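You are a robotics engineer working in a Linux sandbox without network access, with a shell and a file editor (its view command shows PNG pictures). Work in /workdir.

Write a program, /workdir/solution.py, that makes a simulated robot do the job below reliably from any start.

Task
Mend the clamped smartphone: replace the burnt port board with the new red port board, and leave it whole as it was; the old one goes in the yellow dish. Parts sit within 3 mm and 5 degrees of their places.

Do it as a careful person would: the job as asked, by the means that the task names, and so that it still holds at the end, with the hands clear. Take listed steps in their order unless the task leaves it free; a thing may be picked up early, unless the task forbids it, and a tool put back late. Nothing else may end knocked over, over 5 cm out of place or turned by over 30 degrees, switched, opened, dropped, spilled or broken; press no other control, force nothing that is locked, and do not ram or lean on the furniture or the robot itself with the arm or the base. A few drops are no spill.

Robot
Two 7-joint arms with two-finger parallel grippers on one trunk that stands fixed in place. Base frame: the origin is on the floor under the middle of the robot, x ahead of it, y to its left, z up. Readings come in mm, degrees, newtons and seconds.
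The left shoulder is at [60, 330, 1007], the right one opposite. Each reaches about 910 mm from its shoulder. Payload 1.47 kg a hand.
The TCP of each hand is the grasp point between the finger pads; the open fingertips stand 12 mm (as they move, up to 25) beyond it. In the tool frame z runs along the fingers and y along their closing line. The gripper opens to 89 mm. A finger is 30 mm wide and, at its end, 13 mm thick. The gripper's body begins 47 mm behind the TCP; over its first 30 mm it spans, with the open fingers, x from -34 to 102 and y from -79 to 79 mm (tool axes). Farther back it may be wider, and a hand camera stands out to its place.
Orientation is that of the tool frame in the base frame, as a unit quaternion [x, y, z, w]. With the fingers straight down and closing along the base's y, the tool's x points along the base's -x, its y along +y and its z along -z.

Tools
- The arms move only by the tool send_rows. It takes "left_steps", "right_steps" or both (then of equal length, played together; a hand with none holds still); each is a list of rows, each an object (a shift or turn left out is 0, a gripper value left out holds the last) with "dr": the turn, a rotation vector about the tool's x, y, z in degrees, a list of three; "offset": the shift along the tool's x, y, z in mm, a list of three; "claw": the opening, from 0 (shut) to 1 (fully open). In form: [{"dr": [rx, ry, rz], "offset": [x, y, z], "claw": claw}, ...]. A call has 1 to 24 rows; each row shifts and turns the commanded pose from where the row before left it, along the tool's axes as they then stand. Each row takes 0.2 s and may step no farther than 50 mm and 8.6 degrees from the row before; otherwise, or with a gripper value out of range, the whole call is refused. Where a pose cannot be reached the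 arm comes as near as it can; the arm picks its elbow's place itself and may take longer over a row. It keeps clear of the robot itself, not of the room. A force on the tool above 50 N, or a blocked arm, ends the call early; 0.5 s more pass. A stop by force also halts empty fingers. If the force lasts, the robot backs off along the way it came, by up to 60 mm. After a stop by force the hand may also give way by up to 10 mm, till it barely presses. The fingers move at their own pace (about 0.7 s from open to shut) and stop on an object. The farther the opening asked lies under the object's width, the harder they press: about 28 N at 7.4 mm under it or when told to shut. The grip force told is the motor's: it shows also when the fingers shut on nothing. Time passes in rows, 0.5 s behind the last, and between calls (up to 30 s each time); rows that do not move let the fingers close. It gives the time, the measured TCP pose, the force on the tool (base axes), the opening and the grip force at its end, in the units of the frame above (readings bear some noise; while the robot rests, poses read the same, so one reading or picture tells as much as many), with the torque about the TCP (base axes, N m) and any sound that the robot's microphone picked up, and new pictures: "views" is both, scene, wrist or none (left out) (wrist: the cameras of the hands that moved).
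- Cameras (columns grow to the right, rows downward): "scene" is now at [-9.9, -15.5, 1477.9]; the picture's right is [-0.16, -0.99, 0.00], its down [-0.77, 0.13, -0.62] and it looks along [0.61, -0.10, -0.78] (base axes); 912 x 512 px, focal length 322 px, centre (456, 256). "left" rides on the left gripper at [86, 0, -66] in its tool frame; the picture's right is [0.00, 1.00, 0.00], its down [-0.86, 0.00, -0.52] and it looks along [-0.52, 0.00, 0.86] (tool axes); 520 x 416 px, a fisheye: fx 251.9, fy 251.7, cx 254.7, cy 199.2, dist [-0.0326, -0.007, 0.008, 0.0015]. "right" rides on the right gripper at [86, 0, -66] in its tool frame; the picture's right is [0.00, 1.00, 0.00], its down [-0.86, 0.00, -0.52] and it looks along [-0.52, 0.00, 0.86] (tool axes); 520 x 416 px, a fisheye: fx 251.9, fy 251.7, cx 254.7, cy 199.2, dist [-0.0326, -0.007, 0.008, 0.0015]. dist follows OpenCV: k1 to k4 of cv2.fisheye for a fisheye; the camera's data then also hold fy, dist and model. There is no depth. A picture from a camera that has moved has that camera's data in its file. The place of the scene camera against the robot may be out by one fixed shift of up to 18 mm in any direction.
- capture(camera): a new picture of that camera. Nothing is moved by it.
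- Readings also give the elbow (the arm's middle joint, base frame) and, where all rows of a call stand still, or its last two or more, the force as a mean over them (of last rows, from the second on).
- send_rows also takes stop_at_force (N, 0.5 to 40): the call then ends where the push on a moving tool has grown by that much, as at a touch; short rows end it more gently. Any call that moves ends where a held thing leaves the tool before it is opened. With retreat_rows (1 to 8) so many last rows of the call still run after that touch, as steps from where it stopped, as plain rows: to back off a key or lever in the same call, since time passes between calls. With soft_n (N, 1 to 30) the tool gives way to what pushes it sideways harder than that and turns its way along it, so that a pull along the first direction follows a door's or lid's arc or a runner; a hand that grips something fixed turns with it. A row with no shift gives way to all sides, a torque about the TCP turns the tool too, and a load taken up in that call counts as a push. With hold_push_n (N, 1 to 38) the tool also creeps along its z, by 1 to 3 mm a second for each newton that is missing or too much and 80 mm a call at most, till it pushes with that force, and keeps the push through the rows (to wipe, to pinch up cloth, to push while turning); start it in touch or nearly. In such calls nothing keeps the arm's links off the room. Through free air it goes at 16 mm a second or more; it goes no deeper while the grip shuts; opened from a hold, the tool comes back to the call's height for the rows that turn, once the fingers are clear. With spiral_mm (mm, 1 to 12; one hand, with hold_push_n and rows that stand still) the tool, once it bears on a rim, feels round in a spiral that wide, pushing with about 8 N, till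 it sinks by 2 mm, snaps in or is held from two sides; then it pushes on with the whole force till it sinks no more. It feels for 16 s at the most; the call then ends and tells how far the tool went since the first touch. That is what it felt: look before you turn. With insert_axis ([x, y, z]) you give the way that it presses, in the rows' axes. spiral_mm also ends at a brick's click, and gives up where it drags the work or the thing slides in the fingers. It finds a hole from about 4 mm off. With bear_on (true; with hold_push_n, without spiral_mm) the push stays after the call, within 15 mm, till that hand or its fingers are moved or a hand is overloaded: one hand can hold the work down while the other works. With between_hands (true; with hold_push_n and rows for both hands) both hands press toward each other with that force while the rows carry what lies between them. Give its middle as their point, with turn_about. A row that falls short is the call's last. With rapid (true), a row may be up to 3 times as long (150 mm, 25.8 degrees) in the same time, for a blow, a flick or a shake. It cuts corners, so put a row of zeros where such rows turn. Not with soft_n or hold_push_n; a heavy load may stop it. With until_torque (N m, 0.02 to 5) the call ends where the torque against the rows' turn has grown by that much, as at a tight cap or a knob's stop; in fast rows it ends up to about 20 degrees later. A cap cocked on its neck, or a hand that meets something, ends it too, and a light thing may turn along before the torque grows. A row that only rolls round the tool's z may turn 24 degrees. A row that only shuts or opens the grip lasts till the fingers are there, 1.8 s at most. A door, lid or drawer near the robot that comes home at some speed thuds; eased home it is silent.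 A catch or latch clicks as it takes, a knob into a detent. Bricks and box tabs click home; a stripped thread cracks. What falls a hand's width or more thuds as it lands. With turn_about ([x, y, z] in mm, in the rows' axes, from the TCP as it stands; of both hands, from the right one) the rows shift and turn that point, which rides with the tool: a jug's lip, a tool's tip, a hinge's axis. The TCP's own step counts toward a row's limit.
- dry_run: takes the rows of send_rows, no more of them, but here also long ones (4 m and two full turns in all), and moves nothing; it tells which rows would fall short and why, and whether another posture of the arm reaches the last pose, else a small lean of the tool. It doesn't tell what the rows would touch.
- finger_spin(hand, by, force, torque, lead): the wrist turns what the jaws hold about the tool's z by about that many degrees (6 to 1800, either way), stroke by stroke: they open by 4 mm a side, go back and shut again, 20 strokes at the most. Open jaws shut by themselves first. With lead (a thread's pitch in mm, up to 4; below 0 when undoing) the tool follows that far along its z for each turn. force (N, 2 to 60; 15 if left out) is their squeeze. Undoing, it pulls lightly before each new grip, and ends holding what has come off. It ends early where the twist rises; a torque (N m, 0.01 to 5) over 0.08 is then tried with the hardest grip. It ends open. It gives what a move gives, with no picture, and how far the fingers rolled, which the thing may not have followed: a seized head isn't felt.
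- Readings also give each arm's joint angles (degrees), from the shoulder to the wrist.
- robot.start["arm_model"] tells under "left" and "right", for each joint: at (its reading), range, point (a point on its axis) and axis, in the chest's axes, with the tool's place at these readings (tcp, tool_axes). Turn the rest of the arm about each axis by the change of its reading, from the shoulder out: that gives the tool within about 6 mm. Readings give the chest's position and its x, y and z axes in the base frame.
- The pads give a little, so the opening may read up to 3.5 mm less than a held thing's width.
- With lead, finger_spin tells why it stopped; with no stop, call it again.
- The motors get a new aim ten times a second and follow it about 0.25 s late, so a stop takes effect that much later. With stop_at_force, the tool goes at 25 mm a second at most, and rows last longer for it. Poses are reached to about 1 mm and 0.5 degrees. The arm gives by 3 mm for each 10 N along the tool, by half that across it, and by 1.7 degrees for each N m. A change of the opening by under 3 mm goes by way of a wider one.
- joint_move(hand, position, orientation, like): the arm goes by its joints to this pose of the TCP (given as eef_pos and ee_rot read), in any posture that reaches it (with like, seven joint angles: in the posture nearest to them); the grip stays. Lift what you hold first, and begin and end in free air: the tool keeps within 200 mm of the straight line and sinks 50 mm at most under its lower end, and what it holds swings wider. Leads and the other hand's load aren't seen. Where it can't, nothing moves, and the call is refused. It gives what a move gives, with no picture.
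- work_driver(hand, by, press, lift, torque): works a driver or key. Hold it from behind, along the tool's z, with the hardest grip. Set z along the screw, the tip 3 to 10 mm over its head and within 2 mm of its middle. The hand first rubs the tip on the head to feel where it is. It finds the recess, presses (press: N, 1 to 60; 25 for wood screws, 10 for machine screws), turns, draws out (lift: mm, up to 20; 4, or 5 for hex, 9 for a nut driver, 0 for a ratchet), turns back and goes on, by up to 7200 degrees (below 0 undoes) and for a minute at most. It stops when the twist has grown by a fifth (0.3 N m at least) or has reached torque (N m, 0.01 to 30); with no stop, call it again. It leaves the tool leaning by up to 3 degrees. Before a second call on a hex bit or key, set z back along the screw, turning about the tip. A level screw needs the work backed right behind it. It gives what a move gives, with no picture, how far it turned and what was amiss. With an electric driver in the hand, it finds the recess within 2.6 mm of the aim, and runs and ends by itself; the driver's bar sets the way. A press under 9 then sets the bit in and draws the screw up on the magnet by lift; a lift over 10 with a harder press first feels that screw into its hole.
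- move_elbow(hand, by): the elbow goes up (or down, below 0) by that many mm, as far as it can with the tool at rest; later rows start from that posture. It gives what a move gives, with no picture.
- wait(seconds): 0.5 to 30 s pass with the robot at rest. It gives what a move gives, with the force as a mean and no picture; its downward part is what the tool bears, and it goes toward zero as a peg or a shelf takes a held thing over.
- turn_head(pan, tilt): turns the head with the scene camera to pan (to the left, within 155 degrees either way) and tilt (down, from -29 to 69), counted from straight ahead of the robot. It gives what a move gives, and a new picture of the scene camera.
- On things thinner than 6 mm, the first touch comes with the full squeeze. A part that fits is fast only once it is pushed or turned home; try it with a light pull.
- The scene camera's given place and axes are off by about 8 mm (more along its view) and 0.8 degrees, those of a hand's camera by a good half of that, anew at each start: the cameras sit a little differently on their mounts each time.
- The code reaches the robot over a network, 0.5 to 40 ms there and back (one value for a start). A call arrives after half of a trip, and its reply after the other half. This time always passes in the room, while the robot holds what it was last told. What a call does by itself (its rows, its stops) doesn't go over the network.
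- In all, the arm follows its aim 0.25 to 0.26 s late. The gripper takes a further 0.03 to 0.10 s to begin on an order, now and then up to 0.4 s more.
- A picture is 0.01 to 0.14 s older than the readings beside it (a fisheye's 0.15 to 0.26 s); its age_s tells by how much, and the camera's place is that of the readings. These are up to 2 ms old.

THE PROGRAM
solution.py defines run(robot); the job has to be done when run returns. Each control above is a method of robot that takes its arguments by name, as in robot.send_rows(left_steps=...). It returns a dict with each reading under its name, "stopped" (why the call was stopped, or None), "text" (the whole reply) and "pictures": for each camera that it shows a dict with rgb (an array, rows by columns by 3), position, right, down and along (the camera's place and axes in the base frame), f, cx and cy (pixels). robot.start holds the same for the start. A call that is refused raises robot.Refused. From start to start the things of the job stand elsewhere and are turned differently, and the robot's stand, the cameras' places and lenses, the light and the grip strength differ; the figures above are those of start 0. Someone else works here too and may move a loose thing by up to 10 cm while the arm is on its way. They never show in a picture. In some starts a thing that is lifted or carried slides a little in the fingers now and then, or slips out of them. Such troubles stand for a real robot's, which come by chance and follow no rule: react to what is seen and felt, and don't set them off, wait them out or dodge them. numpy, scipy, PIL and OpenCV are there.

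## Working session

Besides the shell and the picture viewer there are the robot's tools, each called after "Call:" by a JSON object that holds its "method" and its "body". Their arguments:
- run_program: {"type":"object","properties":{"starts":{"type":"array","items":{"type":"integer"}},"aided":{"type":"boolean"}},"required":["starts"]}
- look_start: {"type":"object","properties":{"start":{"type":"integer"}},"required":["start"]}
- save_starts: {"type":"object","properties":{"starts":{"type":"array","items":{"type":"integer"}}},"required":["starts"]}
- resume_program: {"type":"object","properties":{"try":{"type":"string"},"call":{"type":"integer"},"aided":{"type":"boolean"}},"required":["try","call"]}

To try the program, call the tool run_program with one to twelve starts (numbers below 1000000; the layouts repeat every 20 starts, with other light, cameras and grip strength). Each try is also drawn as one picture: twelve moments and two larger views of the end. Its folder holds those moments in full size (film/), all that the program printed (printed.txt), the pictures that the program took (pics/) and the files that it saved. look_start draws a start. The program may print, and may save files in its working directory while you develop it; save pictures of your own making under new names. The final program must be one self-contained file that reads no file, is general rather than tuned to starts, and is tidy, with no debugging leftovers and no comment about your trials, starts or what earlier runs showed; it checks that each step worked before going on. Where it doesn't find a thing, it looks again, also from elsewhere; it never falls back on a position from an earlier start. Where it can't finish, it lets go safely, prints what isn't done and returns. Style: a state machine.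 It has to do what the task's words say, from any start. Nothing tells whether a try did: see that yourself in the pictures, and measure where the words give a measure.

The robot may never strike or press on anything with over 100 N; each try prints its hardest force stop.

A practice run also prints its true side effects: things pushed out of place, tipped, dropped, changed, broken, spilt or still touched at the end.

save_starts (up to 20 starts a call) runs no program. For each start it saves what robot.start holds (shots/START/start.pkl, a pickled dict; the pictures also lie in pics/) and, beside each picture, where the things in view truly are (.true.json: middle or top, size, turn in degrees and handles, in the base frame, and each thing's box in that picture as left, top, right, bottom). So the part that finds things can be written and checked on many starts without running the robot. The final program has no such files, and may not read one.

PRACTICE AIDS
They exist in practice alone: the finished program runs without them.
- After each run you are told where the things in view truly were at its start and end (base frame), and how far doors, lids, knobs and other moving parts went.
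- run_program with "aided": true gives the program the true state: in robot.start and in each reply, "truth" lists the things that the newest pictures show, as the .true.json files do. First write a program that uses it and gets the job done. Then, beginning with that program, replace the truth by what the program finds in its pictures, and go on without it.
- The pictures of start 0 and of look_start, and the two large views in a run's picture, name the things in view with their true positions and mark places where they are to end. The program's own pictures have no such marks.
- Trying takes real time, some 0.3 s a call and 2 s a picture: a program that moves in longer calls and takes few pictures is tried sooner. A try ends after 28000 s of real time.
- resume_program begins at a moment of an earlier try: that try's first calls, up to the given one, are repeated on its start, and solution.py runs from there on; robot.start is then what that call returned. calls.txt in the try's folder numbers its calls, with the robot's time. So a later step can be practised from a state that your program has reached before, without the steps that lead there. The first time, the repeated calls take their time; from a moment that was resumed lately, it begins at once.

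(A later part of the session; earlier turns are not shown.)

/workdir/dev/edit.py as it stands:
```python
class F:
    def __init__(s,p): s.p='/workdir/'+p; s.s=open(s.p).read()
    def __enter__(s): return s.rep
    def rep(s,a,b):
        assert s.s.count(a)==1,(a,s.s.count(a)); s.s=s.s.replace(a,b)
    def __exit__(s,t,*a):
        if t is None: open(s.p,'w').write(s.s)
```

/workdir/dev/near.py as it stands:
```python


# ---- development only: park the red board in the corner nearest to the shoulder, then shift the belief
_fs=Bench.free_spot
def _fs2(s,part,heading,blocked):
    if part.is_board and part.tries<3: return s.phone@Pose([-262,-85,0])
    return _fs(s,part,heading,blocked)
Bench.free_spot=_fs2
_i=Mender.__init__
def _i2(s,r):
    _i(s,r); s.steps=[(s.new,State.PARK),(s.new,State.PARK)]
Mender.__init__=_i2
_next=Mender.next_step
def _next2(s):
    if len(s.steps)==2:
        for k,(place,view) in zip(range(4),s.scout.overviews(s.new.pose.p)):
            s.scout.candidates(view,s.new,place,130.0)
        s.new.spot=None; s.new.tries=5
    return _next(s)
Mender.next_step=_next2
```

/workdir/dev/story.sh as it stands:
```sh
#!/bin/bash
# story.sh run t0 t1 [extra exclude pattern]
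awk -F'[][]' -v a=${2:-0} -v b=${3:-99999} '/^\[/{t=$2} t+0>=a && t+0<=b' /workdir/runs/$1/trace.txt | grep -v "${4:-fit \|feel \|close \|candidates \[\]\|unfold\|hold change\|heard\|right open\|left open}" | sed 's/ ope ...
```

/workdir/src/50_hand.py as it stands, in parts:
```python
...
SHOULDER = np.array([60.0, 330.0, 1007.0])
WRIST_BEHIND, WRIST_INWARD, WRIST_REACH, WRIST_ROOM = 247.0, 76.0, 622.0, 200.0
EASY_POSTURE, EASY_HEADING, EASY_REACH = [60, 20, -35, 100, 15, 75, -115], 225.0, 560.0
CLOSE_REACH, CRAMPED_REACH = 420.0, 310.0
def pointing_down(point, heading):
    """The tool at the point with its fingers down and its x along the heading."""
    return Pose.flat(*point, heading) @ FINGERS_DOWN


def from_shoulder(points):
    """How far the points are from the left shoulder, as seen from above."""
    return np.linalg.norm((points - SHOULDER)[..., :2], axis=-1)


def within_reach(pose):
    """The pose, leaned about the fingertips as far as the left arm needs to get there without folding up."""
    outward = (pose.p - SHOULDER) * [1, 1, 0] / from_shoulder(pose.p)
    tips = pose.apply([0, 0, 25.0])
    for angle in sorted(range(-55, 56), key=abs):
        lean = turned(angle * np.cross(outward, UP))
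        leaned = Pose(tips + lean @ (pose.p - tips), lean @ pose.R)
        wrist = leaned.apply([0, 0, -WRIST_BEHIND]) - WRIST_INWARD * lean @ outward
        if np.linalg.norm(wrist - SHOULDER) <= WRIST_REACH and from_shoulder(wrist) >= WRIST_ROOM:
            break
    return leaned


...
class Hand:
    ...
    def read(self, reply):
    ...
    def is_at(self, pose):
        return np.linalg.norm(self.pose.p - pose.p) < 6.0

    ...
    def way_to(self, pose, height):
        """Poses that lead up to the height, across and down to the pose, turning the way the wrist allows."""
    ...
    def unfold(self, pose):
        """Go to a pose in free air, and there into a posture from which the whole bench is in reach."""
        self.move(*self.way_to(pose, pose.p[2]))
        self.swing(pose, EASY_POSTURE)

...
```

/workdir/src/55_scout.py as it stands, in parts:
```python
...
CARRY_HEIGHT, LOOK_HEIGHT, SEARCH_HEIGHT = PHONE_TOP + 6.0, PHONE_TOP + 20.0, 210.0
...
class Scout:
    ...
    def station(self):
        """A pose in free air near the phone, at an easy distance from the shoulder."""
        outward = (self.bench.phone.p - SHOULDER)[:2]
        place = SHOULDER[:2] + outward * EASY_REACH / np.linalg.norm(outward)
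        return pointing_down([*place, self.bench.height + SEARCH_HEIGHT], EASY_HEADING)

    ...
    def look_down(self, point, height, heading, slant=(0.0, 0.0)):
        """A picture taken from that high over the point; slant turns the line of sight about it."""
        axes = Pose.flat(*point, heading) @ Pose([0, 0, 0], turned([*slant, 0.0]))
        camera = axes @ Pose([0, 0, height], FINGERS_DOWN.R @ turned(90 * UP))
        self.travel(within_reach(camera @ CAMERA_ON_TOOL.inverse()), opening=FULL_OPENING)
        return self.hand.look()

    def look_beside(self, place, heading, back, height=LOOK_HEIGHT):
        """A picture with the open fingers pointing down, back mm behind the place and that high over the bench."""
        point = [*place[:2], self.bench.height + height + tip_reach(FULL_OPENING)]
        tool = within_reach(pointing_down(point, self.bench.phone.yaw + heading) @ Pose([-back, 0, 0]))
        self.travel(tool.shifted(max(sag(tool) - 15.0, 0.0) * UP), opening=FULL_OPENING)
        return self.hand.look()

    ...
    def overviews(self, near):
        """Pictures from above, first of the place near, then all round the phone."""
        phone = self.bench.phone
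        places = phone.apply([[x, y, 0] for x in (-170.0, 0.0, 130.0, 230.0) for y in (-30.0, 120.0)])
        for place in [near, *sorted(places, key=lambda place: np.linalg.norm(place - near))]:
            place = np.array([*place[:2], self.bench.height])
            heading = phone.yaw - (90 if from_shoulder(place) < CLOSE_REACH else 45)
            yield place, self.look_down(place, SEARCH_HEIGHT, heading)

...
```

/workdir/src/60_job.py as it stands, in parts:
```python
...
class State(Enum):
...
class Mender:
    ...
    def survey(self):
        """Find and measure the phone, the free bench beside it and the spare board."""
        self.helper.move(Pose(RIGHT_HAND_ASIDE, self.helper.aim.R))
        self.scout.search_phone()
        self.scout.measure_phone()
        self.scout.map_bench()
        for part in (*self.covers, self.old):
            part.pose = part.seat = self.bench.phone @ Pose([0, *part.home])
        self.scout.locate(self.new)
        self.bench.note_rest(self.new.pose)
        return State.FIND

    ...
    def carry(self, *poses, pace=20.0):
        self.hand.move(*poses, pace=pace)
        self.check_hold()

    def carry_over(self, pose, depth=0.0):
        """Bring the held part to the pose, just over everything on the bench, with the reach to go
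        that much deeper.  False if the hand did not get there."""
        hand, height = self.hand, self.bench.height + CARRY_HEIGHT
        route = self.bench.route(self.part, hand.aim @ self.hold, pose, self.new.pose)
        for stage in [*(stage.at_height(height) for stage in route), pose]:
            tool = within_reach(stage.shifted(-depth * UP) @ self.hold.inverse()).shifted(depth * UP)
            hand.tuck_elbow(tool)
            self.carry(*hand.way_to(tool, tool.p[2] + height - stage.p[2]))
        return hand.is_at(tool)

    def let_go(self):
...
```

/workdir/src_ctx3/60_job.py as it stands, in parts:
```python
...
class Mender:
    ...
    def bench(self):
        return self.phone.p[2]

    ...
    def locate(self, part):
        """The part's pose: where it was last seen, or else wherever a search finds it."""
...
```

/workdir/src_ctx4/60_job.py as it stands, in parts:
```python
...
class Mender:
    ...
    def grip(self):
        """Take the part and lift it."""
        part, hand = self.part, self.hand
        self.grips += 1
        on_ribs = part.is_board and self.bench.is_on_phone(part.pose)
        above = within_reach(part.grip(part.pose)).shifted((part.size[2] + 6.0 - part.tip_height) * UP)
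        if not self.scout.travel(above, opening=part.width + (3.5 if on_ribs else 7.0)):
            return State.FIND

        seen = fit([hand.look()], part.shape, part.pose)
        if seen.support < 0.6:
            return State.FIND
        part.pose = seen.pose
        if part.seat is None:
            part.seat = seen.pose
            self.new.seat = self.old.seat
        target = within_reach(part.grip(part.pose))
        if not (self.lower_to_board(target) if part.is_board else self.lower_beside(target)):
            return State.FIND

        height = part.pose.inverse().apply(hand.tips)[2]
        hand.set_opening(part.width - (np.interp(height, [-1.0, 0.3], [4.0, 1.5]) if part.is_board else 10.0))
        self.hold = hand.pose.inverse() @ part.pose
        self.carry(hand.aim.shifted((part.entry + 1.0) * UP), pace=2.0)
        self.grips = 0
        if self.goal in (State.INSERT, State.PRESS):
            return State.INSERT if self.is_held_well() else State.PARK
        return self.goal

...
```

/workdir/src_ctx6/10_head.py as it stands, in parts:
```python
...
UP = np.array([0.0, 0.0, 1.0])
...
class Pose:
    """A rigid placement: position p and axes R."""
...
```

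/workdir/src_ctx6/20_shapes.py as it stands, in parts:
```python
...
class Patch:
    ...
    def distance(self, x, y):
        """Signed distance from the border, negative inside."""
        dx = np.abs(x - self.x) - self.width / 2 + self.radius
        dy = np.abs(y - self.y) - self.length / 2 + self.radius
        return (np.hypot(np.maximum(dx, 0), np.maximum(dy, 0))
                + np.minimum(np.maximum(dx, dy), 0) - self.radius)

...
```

```bash
cd /workdir; cat > /tmp/e.py <<'EOF'
exec(open('dev/edit.py').read())
with F('src/60_job.py') as rep:
    rep("""        self.scout.locate(self.new)
        self.bench.note_rest""","""        self.new.seat = self.old.seat
        self.scout.locate(self.new)
        self.bench.note_rest""")
EOF
python3 /tmp/e.py; dev/mk.sh dev/trace.py dev/near.py
```

```text
(no output)
```

Call:
{"method": "run_program", "body": {"starts": [17,3], "aided": true}}

```text
start 17: the program crashed; ended at 450 s after 332 calls; force stops 0; side effects: none; picture: runs/041_start17/film.png
truly, at the start (base frame, mm): red port board middle [511.0, -30.0, 794.0], turned -40.0 degrees; back shell middle [460.0, 78.0, 807.0], turned -45.0 degrees; yellow dish top [615.0, -99.0, 784.0], turned -45.0 degrees; felt cleaning pad middle [552.0, 255.0, 788.0]; board rest middle [511.0, -30.0, 786.0], turned -40.0 degrees; white parts tray middle [658.0, 163.0, 790.0], turned -45.0 degrees; yellow dish middle [615.0, -99.0, 791.0], turned -45.0 degrees; steel tweezers middle [733.0, 116.0, 784.0], turned 50.0 degrees; tweezer leg middle [720.0, 106.0, 784.0], turned to -0.0 degrees (shut 0.0, open 4.0)
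truly, at the end (base frame, mm): red port board middle [330.0, 103.0, 782.0], turned -45.0 degrees; back shell middle [460.0, 78.0, 807.0], turned -45.0 degrees; yellow dish top [615.0, -99.0, 784.0], turned -45.0 degrees; board rest middle [511.0, -30.0, 786.0], turned -40.0 degrees; felt cleaning pad middle [552.0, 255.0, 788.0]; white parts tray middle [658.0, 163.0, 790.0], turned -45.0 degrees; yellow dish middle [615.0, -99.0, 791.0], turned -45.0 degrees; tweezer leg middle [720.0, 106.0, 784.0], turned to -0.0 degrees (shut 0.0, open 4.0)
truly, parts that move: tweezer leg turns from 0 (shut) to 4 (open) degrees: -0 at the start, -0 to -0 on the way, -0 at the end
Traceback (most recent call last):
  File "solution.py", line 1536, in run
    Mender(robot).run()
    ~~~~~~~~~~~~~~~~~^^
  File "solution.py", line 1181, in run
    state = handlers[state]()
  File "solution.py", line 1636, in _next2
    return _next(s)
  File "solution.py", line 1439, in next_step
    elif self.steps.pop(0)[1] is not State.INSERT and self.goal is State.INSERT:
                                                      ^^^^^^^^^
  File "solution.py", line 1198, in goal
    return self.steps[0][1]
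           ~~~~~~~~~~^^^
IndexError: list index out of range

start 3: the program crashed; ended at 467 s after 302 calls; force stops 0; side effects: none; picture: runs/041_start3/film.png
truly, at the start (base frame, mm): red port board middle [596.0, 56.0, 794.0], turned -17.0 degrees; back shell middle [530.0, 148.0, 807.0], turned -45.0 degrees; yellow dish top [686.0, -28.0, 784.0], turned -45.0 degrees; felt cleaning pad middle [622.0, 325.0, 788.0]; board rest middle [596.0, 56.0, 786.0], turned -17.0 degrees; white parts tray middle [728.0, 233.0, 790.0], turned -45.0 degrees; yellow dish middle [686.0, -28.0, 791.0], turned -45.0 degrees
truly, at the end (base frame, mm): red port board middle [401.0, 173.0, 782.0], turned -44.0 degrees; back shell middle [530.0, 148.0, 807.0], turned -45.0 degrees; yellow dish top [686.0, -28.0, 784.0], turned -45.0 degrees; board rest middle [596.0, 56.0, 786.0], turned -17.0 degrees; felt cleaning pad middle [622.0, 325.0, 788.0]; white parts tray middle [728.0, 233.0, 790.0], turned -45.0 degrees; yellow dish middle [686.0, -28.0, 791.0], turned -45.0 degrees; steel tweezers middle [804.0, 186.0, 784.0], turned 50.0 degrees; tweezer leg middle [791.0, 177.0, 784.0], turned to -0.0 degrees (shut 0.0, open 4.0)
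truly, parts that move: tweezer leg turns from 0 (shut) to 4 (open) degrees: -0 at the start, -0 to -0 on the way, -0 at the end
The red port board left the fingers.
The red port board left the fingers.
The red port board left the fingers.
Traceback (most recent call last):
  File "solution.py", line 1536, in run
    Mender(robot).run()
    ~~~~~~~~~~~~~~~~~^^
  File "solution.py", line 1181, in run
    state = handlers[state]()
  File "solution.py", line 1636, in _next2
    return _next(s)
  File "solution.py", line 1439, in next_step
    elif self.steps.pop(0)[1] is not State.INSERT and self.goal is State.INSERT:
                                                      ^^^^^^^^^
  File "solution.py", line 1198, in goal
    return self.steps[0][1]
           ~~~~~~~~~~^^^
IndexError: list index out of range
```

```bash
cd /workdir; for s in 17 3; do dev/story.sh 041_start$s 50 999 'fit \|unfold\|hold change\|heard\|TRUE\|feel'; echo; done
```

```text
[51] SURVEY red -> FIND (112.5,-40.3,12.0;4.2) 
[55] FIND red -> GRIP (112.3,-40.3,12.0;4.2) 
[63] close 12.5 w 17.3 gf 12.7 tip -1.77 fz 0.1
[64] GRIP red -> PARK (111.9,-40.1,12.0;4.2) 
[71] ELBOW send 130 [ 84. -35. -49.] tool [ 200. 20. -188.] 0
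[74] ELBOW tuck 116 [ 49. -23. -11.] tool [ 200. 20. -196.] 0
[82] ELBOW send 127 [ 48. -26. -10.] tool [ 200. 20. -185.] 0
[82] PARK red -> FIND (-262.6,-85.2,6.2;-0.1 t16.9) 
[83] ELBOW send 153 [ 48. -32. -9.] tool [ 199. 20. -153.] 0
[84] ELBOW send 141 [ 46. -29. -10.] tool [ 137. 21. -153.] -1
[85] ELBOW send 128 [ 46. -26. -11.] tool [ 136. 21. -167.] -2
[87] ELBOW send 138 [ 46. -28. -10.] tool [ 138. 21. -153.] -2
[88] ELBOW send 146 [ 47. -30. -8.] tool [ 207. 19. -154.] -1
[90] FIND red -> NEXT (-262.7,-85.5,0.0;-0.1) 
[95] ELBOW send 236 [ 60. -56. -57.] tool [ 198. 58. -118.] -90
[96] ELBOW tuck 151 [ 21. -34. -17.] tool [ 198. 58. -117.] -90
[97] candidates ['(-262.7,-85.4,1.8;-0.3)', '(-277.2,-87.5,-19.9;-1.6 t25.5)'] pic 17
[106] candidates ['(-261.7,-84.5,1.9;-0.7)'] pic 18
[121] candidates [] pic 19
[127] candidates [] pic 20
[133] ELBOW send 136 [ 35. -28. 1.] tool [ 136. 21. -156.] -1
[136] ELBOW send 137 [ 35. -28. 1.] tool [ 137. 21. -154.] -1
[137] ELBOW send 145 [ 37. -30. 3.] tool [ 206. 20. -154.] 0
[139] FIND red -> GRIP (-262.9,-85.3,0.0;-0.2) 
[154] GRIP red -> FIND (-263.0,-85.3,0.0;-0.2) 
[155] ELBOW send 150 [ 36. -31. 4.] tool [ 199. 19. -154.] 0
[157] ELBOW send 136 [ 35. -28. 2.] tool [ 137. 19. -152.] -2
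[159] ELBOW send 137 [ 34. -28. 2.] tool [ 136. 21. -153.] -2
[160] ELBOW send 148 [ 36. -31. 4.] tool [ 204. 20. -152.] 0
[162] ELBOW send 139 [ 36. -29. 4.] tool [ 205. 19. -165.] 0
[163] FIND red -> GRIP (-262.8,-85.4,0.0;-0.1) 
[178] GRIP red -> FIND (-263.0,-85.5,0.0;-0.1) 
[179] ELBOW send 151 [ 35. -31. 4.] tool [ 199. 20. -153.] 0
[180] ELBOW send 139 [ 34. -29. 3.] tool [ 135. 20. -152.] -2
[183] ELBOW send 135 [ 34. -28. 3.] tool [ 137. 20. -154.] -2
[184] ELBOW send 144 [ 35. -30. 5.] tool [ 207. 18. -155.] 0
[185] ELBOW send 138 [ 35. -28. 5.] tool [ 205. 20. -166.] 0
[186] FIND red -> RESCUE (-263.1,-85.5,0.0;-0.1) 
[186] plan merit 0.00 w 44.3 tips [-260.74 -99.94 8.15] head -90 lean 17
[186] RESCUE red -> DRAG (-263.1,-85.5,0.0;-0.1) 
[186] way [16. 0. 0.]
[189] ELBOW send 149 [ 35. -31. 5.] tool [ 205. 20. -151.] 0
[198] dragged tips [-248.44 -85.51 4.07] f [-0.7 0.6 4.3]
[199] DRAG red -> FIND (-247.1,-85.5,0.0;-0.1) 
[200] ELBOW send 136 [ 51. -28. -12.] tool [ 219. 20. -152.] -90
[204] ELBOW send 145 [ 34. -30. 4.] tool [ 150. 19. -150.] -1
[205] ELBOW send 134 [ 33. -28. 4.] tool [ 151. 20. -167.] -1
[207] ELBOW send 144 [ 34. -30. 4.] tool [ 150. 19. -156.] -1
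[209] ELBOW send 135 [ 34. -28. 6.] tool [ 218. 20. -165.] 0
[210] FIND red -> GRIP (-249.3,-85.1,0.0;0.0) 
[226] GRIP red -> FIND (-249.1,-85.1,0.0;0.0) 
[227] ELBOW send 144 [ 34. -30. 6.] tool [ 211. 20. -155.] 0
[229] ELBOW send 127 [ 32. -26. 5.] tool [ 151. 21. -167.] -1
[231] ELBOW send 138 [ 33. -29. 5.] tool [ 150. 20. -155.] -1
[234] FIND red -> GRIP (-249.2,-85.0,0.0;0.1) 
[249] GRIP red -> FIND (-249.0,-84.9,0.0;-0.2) 
[250] ELBOW send 143 [ 33. -30. 7.] tool [ 214. 20. -154.] 0
[252] ELBOW send 129 [ 32. -27. 6.] tool [ 148. 21. -167.] -1
[254] ELBOW send 137 [ 32. -29. 5.] tool [ 149. 22. -155.] -1
[257] FIND red -> RESCUE (-249.0,-84.9,0.0;0.1) 
[257] plan merit 0.01 w 17.1 tips [-241.38 -84.86 3.43] head 0 lean 12
[257] RESCUE red -> DRAG (-249.0,-84.9,0.0;0.1) 
[257] way [16. 0. 0.]
[263] ELBOW send 146 [ 49. -30. -9.] tool [ 218. 19. -154.] -90
[270] dragged tips [-232.27 -85.68 4.52] f [0.6 0.9 3.6]
[270] DRAG red -> FIND (-233.0,-84.9,0.0;0.1) 
[271] ELBOW send 127 [ 49. -26. -9.] tool [ 235. 19. -154.] -90
[275] ELBOW send 146 [ 32. -31. 6.] tool [ 162. 20. -152.] -1
[276] ELBOW send 137 [ 32. -29. 7.] tool [ 163. 21. -165.] -1
[278] ELBOW send 145 [ 32. -30. 6.] tool [ 162. 20. -156.] -1
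[279] ELBOW send 138 [ 33. -29. 8.] tool [ 232. 19. -156.] 0
[281] FIND red -> GRIP (-235.5,-84.9,0.0;-0.3) 
[297] GRIP red -> FIND (-235.2,-84.9,0.0;-0.3) 
[298] ELBOW send 144 [ 33. -30. 8.] tool [ 226. 19. -155.] 0
[300] ELBOW send 132 [ 31. -28. 7.] tool [ 160. 21. -167.] -1
[302] ELBOW send 141 [ 31. -30. 7.] tool [ 160. 20. -156.] -1
[304] ELBOW send 135 [ 32. -28. 9.] tool [ 230. 20. -165.] 0
[305] FIND red -> GRIP (-235.4,-85.0,0.0;-0.2) 
[322] GRIP red -> FIND (-235.7,-84.7,0.0;-0.2) 
[322] ELBOW send 143 [ 32. -30. 8.] tool [ 225. 18. -155.] -1
[325] ELBOW send 129 [ 31. -27. 8.] tool [ 162. 21. -167.] 0
[326] ELBOW send 138 [ 31. -29. 7.] tool [ 161. 21. -157.] -1
[330] FIND red -> RESCUE (-235.3,-84.9,0.0;-0.2) 
[330] plan merit 0.05 w 17.1 tips [-228.02 -84.94 2.48] head -0 lean 9
[330] RESCUE red -> DRAG (-235.3,-84.9,0.0;-0.2) 
[330] way [16. 0. 0.]
[336] ELBOW send 146 [ 48. -30. -8.] tool [ 230. 20. -156.] -90
[342] dragged tips [-219.95 -84.49 3.33] f [-1.7 2.2 6.2]
[343] DRAG red -> FIND (-219.3,-84.9,0.0;-0.2) 
[344] ELBOW send 130 [ 48. -26. -8.] tool [ 245. 20. -156.] -90
[347] ELBOW send 137 [ 31. -29. 8.] tool [ 177. 20. -156.] -1
[348] ELBOW send 131 [ 31. -28. 8.] tool [ 176. 21. -165.] -1
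[349] ELBOW send 138 [ 31. -29. 8.] tool [ 176. 21. -156.] -1
[352] FIND red -> GRIP (-221.7,-84.7,0.0;0.1) 
[371] GRIP red -> FIND (-221.8,-84.7,0.0;-0.2) 
[372] ELBOW send 143 [ 32. -30. 9.] tool [ 238. 18. -156.] 0
[374] ELBOW send 135 [ 31. -28. 8.] tool [ 174. 21. -166.] -1
[376] ELBOW send 141 [ 31. -30. 8.] tool [ 174. 21. -157.] -1
[378] ELBOW send 134 [ 32. -28. 9.] tool [ 243. 19. -164.] 0
[378] FIND red -> GRIP (-221.6,-84.7,0.0;0.0) 
[396] GRIP red -> FIND (-221.6,-84.7,0.0;-0.0) 
[397] ELBOW send 141 [ 32. -30. 9.] tool [ 238. 20. -158.] 0
[400] ELBOW send 134 [ 30. -28. 9.] tool [ 174. 20. -166.] -1
[401] ELBOW send 141 [ 31. -30. 9.] tool [ 174. 20. -157.] -1
[403] ELBOW send 134 [ 32. -28. 10.] tool [ 243. 19. -164.] 0
[404] FIND red -> RESCUE (-221.4,-85.0,0.0;0.0) 
[404] plan merit 0.15 w 17.0 tips [-214.3 -84.94 1.49] head 0 lean 6
[404] RESCUE red -> DRAG (-221.4,-85.0,0.0;0.0) 
[404] way [16. 0. 0.]
[410] ELBOW send 143 [ 47. -29. -7.] tool [ 243. 19. -158.] -90
[416] dragged tips [-205.6 -85.53 3.33] f [-1.9 0.6 5.4]
[417] DRAG red -> FIND (-205.4,-85.0,0.0;0.0) 
[418] ELBOW send 127 [ 48. -26. -7.] tool [ 258. 19. -157.] -90
[420] ELBOW send 137 [ 31. -29. 9.] tool [ 189. 20. -159.] 0
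[426] FIND red -> GRIP (-207.5,-84.4,0.0;-0.1) 
[435] close 15.0 w 16.4 gf 3.6 tip 1.36 fz 2.2
[436] GRIP red -> PARK (-207.7,-84.2,0.0;-0.2) 
[444] PARK red -> FIND (-109.5,-74.0,0.1;-0.1 t0.2) 
[446] ELBOW send 130 [ 30. -27. 9.] tool [ 276. 30. -162.] 0
[450] FIND red -> NEXT (-109.4,-73.8,0.0;0.1) 

[56] SURVEY red -> FIND (111.6,-19.4,12.0;28.2) 
[61] FIND red -> GRIP (111.8,-19.4,12.0;28.1) 
[68] close 12.5 w 16.9 gf 13.2 tip -1.17 fz 2.3
[70] GRIP red -> PARK (111.9,-20.0,12.0;28.0) 
[87] PARK red -> FIND (-260.7,-84.5,4.9;-0.6 t10.9) 
[99] ELBOW send 171 [ 35. -36. -34.] tool [ 135. 123. -147.] -2
[101] ELBOW send 160 [ 35. -34. -35.] tool [ 133. 123. -164.] -2
[102] ELBOW send 170 [ 35. -36. -34.] tool [ 132. 124. -149.] -2
[105] ELBOW send 154 [ 40. -32. -29.] tool [ 204. 121. -164.] 0
[106] FIND red -> NEXT (-260.6,-83.0,0.0;0.6) 
[109] ELBOW send 205 [ 66. -48. -71.] tool [ 202. 158. -118.] -90
[111] ELBOW tuck 90 [ 28. -19. -35.] tool [ 202. 158. -118.] -90
[112] candidates ['(-260.6,-83.0,1.4;0.5)', '(-275.5,-84.3,-19.3;-4.6 t40.5)'] pic 17
[121] candidates ['(-260.2,-83.4,0.6;0.3)', '(-272.4,-81.6,8.7;-12.0 t30.7)', '(-252.5,-87.2,-14.9;15.0 t19.7)'] pic 18
[149] candidates [] pic 19
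[155] candidates [] pic 20
[162] ELBOW send 149 [ 22. -34. -21.] tool [ 132. 123. -148.] -2
[163] ELBOW send 138 [ 22. -31. -21.] tool [ 133. 124. -164.] -2
[165] ELBOW send 149 [ 21. -34. -21.] tool [ 131. 124. -148.] -2
[168] ELBOW send 136 [ 27. -29. -14.] tool [ 205. 121. -164.] 0
[168] FIND red -> GRIP (-260.7,-82.9,0.0;0.5) 
[183] GRIP red -> FIND (-260.6,-83.5,0.0;0.4) 
[184] ELBOW send 146 [ 26. -32. -12.] tool [ 201. 120. -148.] 0
[187] ELBOW send 132 [ 21. -30. -21.] tool [ 133. 125. -164.] -2
[188] ELBOW send 142 [ 21. -32. -20.] tool [ 133. 125. -148.] -2
[191] ELBOW send 134 [ 26. -29. -12.] tool [ 204. 120. -165.] 0
[192] FIND red -> GRIP (-260.8,-83.1,0.0;0.5) 
[207] GRIP red -> FIND (-260.6,-83.4,0.0;0.4) 
[208] ELBOW send 144 [ 25. -32. -12.] tool [ 201. 120. -149.] 0
[218] ELBOW send 168 [ 35. -36. -35.] tool [ 133. 124. -150.] -2
[219] ELBOW send 160 [ 35. -34. -36.] tool [ 134. 124. -164.] -2
[221] ELBOW send 171 [ 35. -36. -34.] tool [ 133. 124. -148.] -2
[222] ELBOW tuck 132 [ 15. -31. -13.] tool [ 133. 124. -148.] -2
[231] ELBOW send 165 [ 40. -34. -27.] tool [ 204. 120. -147.] 0
[232] ELBOW send 153 [ 41. -32. -29.] tool [ 205. 120. -164.] 0
[233] FIND red -> RESCUE (-260.7,-83.0,0.0;0.7) 
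[233] plan merit 0.00 w 45.6 tips [-259.15 -96.84 8.35] head -89 lean 11
[233] RESCUE red -> DRAG (-260.7,-83.0,0.0;0.7) 
[233] way [16. -0. 0.]
[239] ELBOW send 186 [ 58. -41. -46.] tool [ 205. 120. -158.] -90
[240] ELBOW tuck 128 [ 18. -30. -4.] tool [ 205. 121. -158.] -89
[248] ELBOW send 162 [ 44. -34. -32.] tool [ 207. 122. -158.] -90
[250] ELBOW send 132 [ 44. -27. -34.] tool [ 205. 121. -193.] -90
[254] dragged tips [-245.39 -82.96 3. ] f [-0.6 1. 3.8]
[255] DRAG red -> FIND (-244.7,-83.0,0.0;0.7) 
[256] ELBOW send 153 [ 45. -31. -31.] tool [ 219. 121. -151.] -90
[259] ELBOW send 141 [ 22. -32. -18.] tool [ 148. 124. -153.] -1
[260] ELBOW send 133 [ 22. -29. -18.] tool [ 149. 124. -165.] -2
[262] ELBOW send 143 [ 22. -32. -18.] tool [ 149. 123. -151.] -2
[264] ELBOW send 131 [ 28. -28. -13.] tool [ 219. 120. -165.] 0
[265] FIND red -> GRIP (-246.8,-83.5,0.0;0.8) 
[282] GRIP red -> FIND (-247.0,-83.8,0.0;0.8) 
[283] ELBOW send 142 [ 27. -31. -12.] tool [ 214. 119. -150.] 1
[285] ELBOW send 128 [ 23. -28. -19.] tool [ 147. 123. -166.] -2
[287] ELBOW send 139 [ 22. -31. -18.] tool [ 146. 124. -152.] -2
[290] ELBOW send 131 [ 27. -28. -12.] tool [ 218. 119. -164.] 0
[290] FIND red -> GRIP (-246.9,-83.4,0.0;0.8) 
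[307] GRIP red -> FIND (-246.7,-83.7,0.0;0.4) 
[308] ELBOW send 140 [ 26. -30. -11.] tool [ 213. 120. -152.] 0
[311] ELBOW send 133 [ 21. -30. -18.] tool [ 147. 123. -166.] -1
[313] ELBOW send 143 [ 21. -32. -17.] tool [ 146. 123. -152.] -1
[316] ELBOW send 130 [ 26. -28. -11.] tool [ 219. 119. -164.] 0
[316] FIND red -> RESCUE (-247.1,-83.4,0.0;0.8) 
[316] plan merit 0.06 w 17.0 tips [-218.08 -83. 0.5 ] head 1 lean 1
[316] RESCUE red -> DRAG (-247.1,-83.4,0.0;0.8) 
[316] way [16. -0. 0.]
[322] ELBOW send 154 [ 42. -32. -28.] tool [ 219. 120. -159.] -90
[328] dragged tips [-231.49 -82.97 2.97] f [-0.8 0.1 3.5]
[329] DRAG red -> FIND (-231.1,-83.4,0.0;0.8) 
[330] ELBOW send 142 [ 44. -29. -28.] tool [ 234. 120. -153.] -90
[334] ELBOW send 130 [ 22. -29. -15.] tool [ 162. 122. -165.] -2
[336] ELBOW send 138 [ 22. -31. -15.] tool [ 162. 123. -153.] -2
[338] ELBOW send 130 [ 26. -28. -9.] tool [ 230. 118. -164.] 0
[339] FIND red -> GRIP (-232.8,-83.8,0.0;0.7) 
[348] close 15.0 w 13.6 gf 1.1 tip 2.76 fz 6.4
[350] STOP stopped in row 3 (left hand): the held thing left the tool f [ 0.4 -0.1 -0.3] w 15.5
The red left the fingers.
[352] ELBOW send 137 [ 25. -30. -8.] tool [ 227. 118. -153.] 1
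[355] ELBOW send 129 [ 21. -29. -14.] tool [ 159. 121. -165.] -1
[357] ELBOW send 138 [ 21. -31. -14.] tool [ 159. 121. -152.] -1
[359] ELBOW send 130 [ 25. -28. -8.] tool [ 230. 118. -164.] 0
[360] FIND red -> GRIP (-232.8,-83.7,0.0;2.3) 
[369] close 15.0 w 14.6 gf 0.3 tip 2.74 fz 6.4
The red left the fingers.
[373] ELBOW send 138 [ 24. -30. -8.] tool [ 226. 119. -152.] 2
[375] ELBOW send 128 [ 20. -29. -14.] tool [ 159. 120. -165.] -1
[377] ELBOW send 134 [ 20. -30. -13.] tool [ 160. 121. -152.] -1
[380] FIND red -> RESCUE (-233.3,-83.9,0.0;2.2) 
[380] plan merit 0.42 w 17.0 tips [-212.3 -83.09 -0. ] head 2 lean 0
[383] ELBOW send 126 [ 25. -27. -6.] tool [ 251. 118. -162.] 2
[390] close 14.000000000000057 w 12.3 gf 1.3 tip 0.58 fz 4.5
The red left the fingers.
[395] ELBOW send 133 [ 24. -29. -6.] tool [ 250. 119. -153.] 2
[404] ELBOW send 167 [ 37. -35. -32.] tool [ 161. 123. -156.] -1
[408] ELBOW send 157 [ 43. -32. -27.] tool [ 231. 117. -153.] 0
[409] ELBOW send 148 [ 42. -30. -28.] tool [ 230. 120. -165.] 0
[410] FIND red -> RESCUE (-233.4,-82.6,0.0;3.0) 
[410] plan merit 0.42 w 17.0 tips [-212.41 -81.56 -0. ] head 3 lean 0
[410] RESCUE red -> DRAG (-233.4,-82.6,0.0;3.0) 
[410] way [16. -0. 0.]
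[415] ELBOW send 172 [ 58. -37. -45.] tool [ 231. 120. -161.] -90
[416] ELBOW tuck 137 [ 31. -29. -15.] tool [ 231. 120. -161.] -90
[423] dragged tips [-217.45 -82.05 2.86] f [-0.8 1.3 4.2]
[424] DRAG red -> FIND (-217.4,-82.6,0.0;3.0) 
[424] ELBOW send 129 [ 32. -27. -15.] tool [ 245. 120. -155.] -90
[436] ELBOW send 164 [ 39. -34. -31.] tool [ 175. 120. -156.] -1
[437] ELBOW send 154 [ 40. -32. -32.] tool [ 176. 123. -165.] -1
[438] ELBOW send 161 [ 39. -34. -31.] tool [ 175. 123. -155.] -1
[440] ELBOW send 147 [ 43. -30. -26.] tool [ 245. 120. -155.] 0
[440] ELBOW send 141 [ 43. -29. -27.] tool [ 244. 120. -164.] 0
[441] FIND red -> GRIP (-218.8,-82.6,0.0;2.8) 
[450] close 15.0 w 16.3 gf 6.1 tip 0.87 fz 3.2
[452] GRIP red -> PARK (-219.1,-83.0,0.0;2.7) 
[459] PARK red -> FIND (-109.6,-73.9,-0.0;0.1 t0.2) 
[466] FIND red -> NEXT (-109.3,-73.4,0.0;0.7) 
```

```bash
cd /workdir; cat > /tmp/e.py <<'EOF'
exec(open('dev/edit.py').read())
with F('src/50_hand.py') as rep:
    rep('''def within_reach(pose):
    """The pose, leaned about the fingertips as far as the left arm needs to get there without folding up."""''',
'''def within_reach(pose, room=0.0):
    """The pose, leaned about the fingertips as far as the left arm needs to get there, and to leave
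    that much room between its wrist and its shoulder."""''')
    rep("from_shoulder(wrist) >= WRIST_ROOM:","from_shoulder(wrist) >= room:")
    rep("def within_reach(",'''def out_from_shoulder(point, distance):
    """The point, moved on its level toward or away from the left shoulder to that distance."""
    return np.r_[(SHOULDER + (point - SHOULDER) * distance / from_shoulder(point))[:2], point[2]]


def within_reach(''')
with F('src/55_scout.py') as rep:
    rep("""        outward = (self.bench.phone.p - SHOULDER)[:2]
        place = SHOULDER[:2] + outward * EASY_REACH / np.linalg.norm(outward)
        return pointing_down([*place, self.bench.height + SEARCH_HEIGHT], EASY_HEADING)""",
"""        return pointing_down(out_from_shoulder(self.bench.phone.p + SEARCH_HEIGHT * UP, EASY_REACH), EASY_HEADING)""")
    rep("heading) @ Pose([-back, 0, 0]))","heading) @ Pose([-back, 0, 0]), WRIST_ROOM)")
    rep("""            heading = phone.yaw - (90 if from_shoulder(place) < CLOSE_REACH else 45)
            yield place, self.look_down(place, SEARCH_HEIGHT, heading)""",
"""            reach = max(from_shoulder(place), CRAMPED_REACH + 40.0)
            heading = phone.yaw - (90 if reach < CLOSE_REACH else 45)
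            yield place, self.look_down(out_from_shoulder(place, reach), SEARCH_HEIGHT, heading)""")
with F('dev/near.py') as rep:
    rep("s.steps=[(s.new,State.PARK),(s.new,State.PARK)]","s.steps=[(s.new,State.PARK),(s.new,State.PARK),(s.new,State.PARK)]")
    rep("if len(s.steps)==2:","if len(s.steps)==2: return State.RETIRE\n    if len(s.steps)==3:")
EOF
python3 /tmp/e.py; dev/mk.sh dev/trace.py dev/near.py
```

```text
(no output)
```

Call:
{"method": "run_program", "body": {"starts": [17,2], "aided": true}}

```text
start 17: the program ran to its end; ended at 281 s after 175 calls; force stops 0; side effects: none; picture: runs/042_start17/film.png
truly, at the start (base frame, mm): red port board middle [511.0, -30.0, 794.0], turned -40.0 degrees; back shell middle [460.0, 78.0, 807.0], turned -45.0 degrees; yellow dish top [615.0, -99.0, 784.0], turned -45.0 degrees; felt cleaning pad middle [552.0, 255.0, 788.0]; board rest middle [511.0, -30.0, 786.0], turned -40.0 degrees; white parts tray middle [658.0, 163.0, 790.0], turned -45.0 degrees; yellow dish middle [615.0, -99.0, 791.0], turned -45.0 degrees; steel tweezers middle [733.0, 116.0, 784.0], turned 50.0 degrees; tweezer leg middle [720.0, 106.0, 784.0], turned to -0.0 degrees (shut 0.0, open 4.0)
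truly, at the end (base frame, mm): red port board middle [330.0, 102.0, 782.0], turned -44.0 degrees; back shell middle [460.0, 78.0, 807.0], turned -45.0 degrees; yellow dish top [615.0, -99.0, 784.0], turned -45.0 degrees; board rest middle [511.0, -30.0, 786.0], turned -40.0 degrees; yellow dish middle [615.0, -99.0, 791.0], turned -45.0 degrees; white parts tray middle [658.0, 163.0, 790.0], turned -45.0 degrees; felt cleaning pad middle [552.0, 255.0, 788.0]; open phone middle [849.0, 28.0, 787.0], turned -37.0 degrees; red scrap tray middle [764.0, 297.0, 800.0], turned -45.0 degrees; rubber work mat middle [887.0, -4.0, 781.0], turned -45.0 degrees
truly, parts that move: tweezer leg turns from 0 (shut) to 4 (open) degrees: -0 at the start, -0 to -0 on the way, -0 at the end
The red port board left the fingers.
Not done: park the red port board.
Not done: park the red port board.

start 2: the program ran to its end; ended at 168 s after 97 calls; force stops 0; side effects: none; picture: runs/042_start2/film.png
truly, at the start (base frame, mm): red port board middle [578.0, -45.0, 794.0], turned -45.0 degrees; back shell middle [530.0, 78.0, 807.0], turned -45.0 degrees; yellow dish top [686.0, -99.0, 784.0], turned -45.0 degrees; felt cleaning pad middle [622.0, 255.0, 788.0]; board rest middle [578.0, -45.0, 786.0], turned -45.0 degrees; yellow dish middle [686.0, -99.0, 791.0], turned -45.0 degrees; white parts tray middle [728.0, 163.0, 790.0], turned -45.0 degrees
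truly, at the end (base frame, mm): red port board middle [399.0, 105.0, 782.0], turned -44.0 degrees; back shell middle [530.0, 78.0, 807.0], turned -45.0 degrees; yellow dish top [686.0, -99.0, 784.0], turned -45.0 degrees; board rest middle [578.0, -45.0, 786.0], turned -45.0 degrees; felt cleaning pad middle [622.0, 255.0, 788.0]; white parts tray middle [728.0, 163.0, 790.0], turned -45.0 degrees; yellow dish middle [686.0, -99.0, 791.0], turned -45.0 degrees; tweezer leg middle [791.0, 106.0, 784.0], turned to -0.0 degrees (shut 0.0, open 4.0); charging board middle [880.0, -23.0, 788.0], turned -37.0 degrees; fitted battery middle [912.0, 19.0, 788.0], turned -37.0 degrees; red scrap tray middle [834.0, 297.0, 800.0], turned -45.0 degrees; open phone middle [919.0, 29.0, 787.0], turned -37.0 degrees
truly, parts that move: tweezer leg turns from 0 (shut) to 4 (open) degrees: -0 at the start, -0 to -0 on the way, -0 at the end
Not done: park the red port board.
Not done: park the red port board.
```

```bash
cd /workdir; for s in 17 2; do dev/story.sh 042_start$s 50 999 'fit \|unfold\|hold change\|heard\|TRUE\|feel\|ELBOW' | head -16;  grep ELBOW runs/042_start$s/trace.txt | sort -k4 -n -r | head -4 | sed 's/  */ /g'; echo; done
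```

```text
[51] SURVEY red -> FIND (112.2,-40.5,12.0;4.1) 
[55] FIND red -> GRIP (112.3,-40.2,12.0;4.2) 
[63] close 12.5 w 17.4 gf 13.2 tip -1.77 fz 2.2
[64] GRIP red -> PARK (112.0,-40.3,12.0;4.2) 
[90] PARK red -> FIND (-267.4,-83.4,37.4;166.8 t1.0) 
[108] candidates ['(-268.5,-85.5,0.3;168.0)'] pic 15
[117] FIND red -> GRIP (-268.6,-85.5,0.0;167.9) 
[139] close 15.0 w 16.5 gf 4.4 tip 1.04 fz -0.8
[140] GRIP red -> PARK (-268.6,-86.1,0.0;168.1) 
[151] PARK red -> FIND (-261.3,-85.0,-0.6;0.2 t0.2) 
[161] FIND red -> NEXT (-261.4,-84.6,0.0;1.3) 
[167] candidates ['(-261.4,-85.0,-0.1;1.3)'] pic 20
[175] candidates ['(-259.7,-83.8,1.7;1.1)', '(-274.7,-82.6,-2.1;-19.1 t23.5)'] pic 21
[194] candidates [] pic 22
[199] candidates [] pic 23
[212] FIND red -> GRIP (-261.6,-84.8,0.0;1.3) 
[154] ELBOW tuck 244 [ 53. -57. -17.] tool [ 195. 18. -153.] 0
[252] ELBOW send 241 [ 52. -56. -18.] tool [ 194. 19. -160.] 1
[145] ELBOW send 241 [ 55. -57. -21.] tool [ 195. 19. -162.] 0
[213] ELBOW send 238 [ 38. -55. 3.] tool [ 194. 18. -159.] 1

[54] SURVEY red -> FIND (120.7,-52.6,12.0;-0.4) 
[59] FIND red -> GRIP (120.9,-52.9,12.0;-0.4) 
[68] close 12.5 w 17.3 gf 16.4 tip -1.66 fz 1.9
[69] GRIP red -> PARK (121.1,-52.7,12.0;-0.6) 
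[80] PARK red -> FIND (-262.2,-84.8,1.5;-0.1 t0.1) 
[89] FIND red -> NEXT (-262.2,-84.7,0.0;-0.1) 
[94] candidates ['(-261.8,-85.0,1.3;0.2)', '(-285.1,-90.6,-11.8;1.0 t29.9)', '(-253.0,-88.6,-12.9;0.7 t1.9)'] pic 17
[104] candidates ['(-261.9,-84.2,1.6;-0.2)', '(-252.3,-87.4,-10.2;9.2 t8.5)', '(-280.5,-87.5,-3.9;-7.6 t31.8)'] pic 18
[115] candidates [] pic 19
[121] candidates [] pic 20
[141] FIND red -> GRIP (-262.3,-84.8,0.0;-0.1) 
[150] close 14.003562961361983 w 16.3 gf 6.3 tip -0.05 fz 4.5
[151] GRIP red -> PARK (-262.5,-84.6,0.0;-0.0) 
[159] PARK red -> FIND (-111.8,-71.9,0.1;0.1 t0.3) 
[164] FIND red -> NEXT (-111.5,-73.8,0.0;0.5) 
Not done: park the red.
[81] ELBOW send 192 [ 69. -46. -45.] tool [ 244. 69. -155.] 0
[82] ELBOW tuck 174 [ 44. -36. -18.] tool [ 243. 69. -155.] 0
[143] ELBOW send 173 [ 50. -36. -24.] tool [ 243. 70. -161.] 0
[76] ELBOW send 169 [ 71. -40. -51.] tool [ 243. 71. -186.] 0
```

```bash
cd /workdir; dev/story.sh 042_start17 63 92 'fit \|hold change\|heard' | head -24; dev/story.sh 042_start17 212 290 'fit \|hold change\|heard\|ELBOW' | head -24
```

```text
[63] close 12.5 w 17.4 gf 13.2 tip -1.77 fz 2.2
[64] GRIP red -> PARK (112.0,-40.3,12.0;4.2) 
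[70] ELBOW send 169 [ 172. 72. -125.] tool [ 203. 21. -166.] 0
[74] feel park 2.0 False tips [-258. -82.7 31.63] part (-252.8,-82.5,33.4;0.2 t0.2) w 17.1
[83] feel park 2.0 False tips [-262.39 -84.72 35.03] part (-267.4,-85.9,36.8;-167.7 t0.8) w 17.3
[88] feel park 2.0 False tips [-262.33 -84.51 35.63] part (-267.4,-83.4,37.4;166.8 t1.0) w 17.3
[89] TRUE red [-269. -85. 2.] 168 0
[90] PARK red -> FIND (-267.4,-83.4,37.4;166.8 t1.0) 
[212] FIND red -> GRIP (-261.6,-84.8,0.0;1.3) 
[219] feel lower_to_board 1.5 False tips [-265.96 -85.17 7.28] part w 23.8
[229] close 15.0 w 14.9 gf 0.1 tip 7.25 fz 0.7
The red left the fingers.
[239] unfold [57.3, 19.0, -29.9, 91.4, 9.8, 72.4, -109.1]
[249] FIND red -> GRIP (-261.6,-84.8,0.0;1.2) 
[258] feel lower_to_board 1.5 True tips [-265.65 -84.94 -0.34] part w 23.0
[260] close 13.769230769230926 w 16.4 gf 7.5 tip -0.26 fz 4.4
[261] GRIP red -> PARK (-261.7,-84.9,0.0;1.4) 
[268] feel park 2.0 True tips [-113.22 -74.63 -0.16] part (-109.5,-74.8,0.1;-0.3 t0.1) w 16.4
[270] PARK red -> FIND (-109.5,-74.8,0.1;-0.3 t0.1) 
[277] FIND red -> NEXT (-109.7,-74.5,0.0;0.4) 
Not done: park the red.
Not done: park the red.
```

```bash
cd /workdir; cat > /tmp/e.py <<'EOF'
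exec(open('dev/edit.py').read())
with F('src/60_job.py') as rep:
    rep("""        return hand.is_at(tool)
""","""        if hand.is_twisted and not hand.is_at(tool):
            hand.unfold(self.scout.station)
            self.carry(*hand.way_to(tool, tool.p[2] + height - pose.p[2]))
        return hand.is_at(tool)
""")
EOF
python3 /tmp/e.py; dev/mk.sh dev/trace.py
```

```text
(no output)
```

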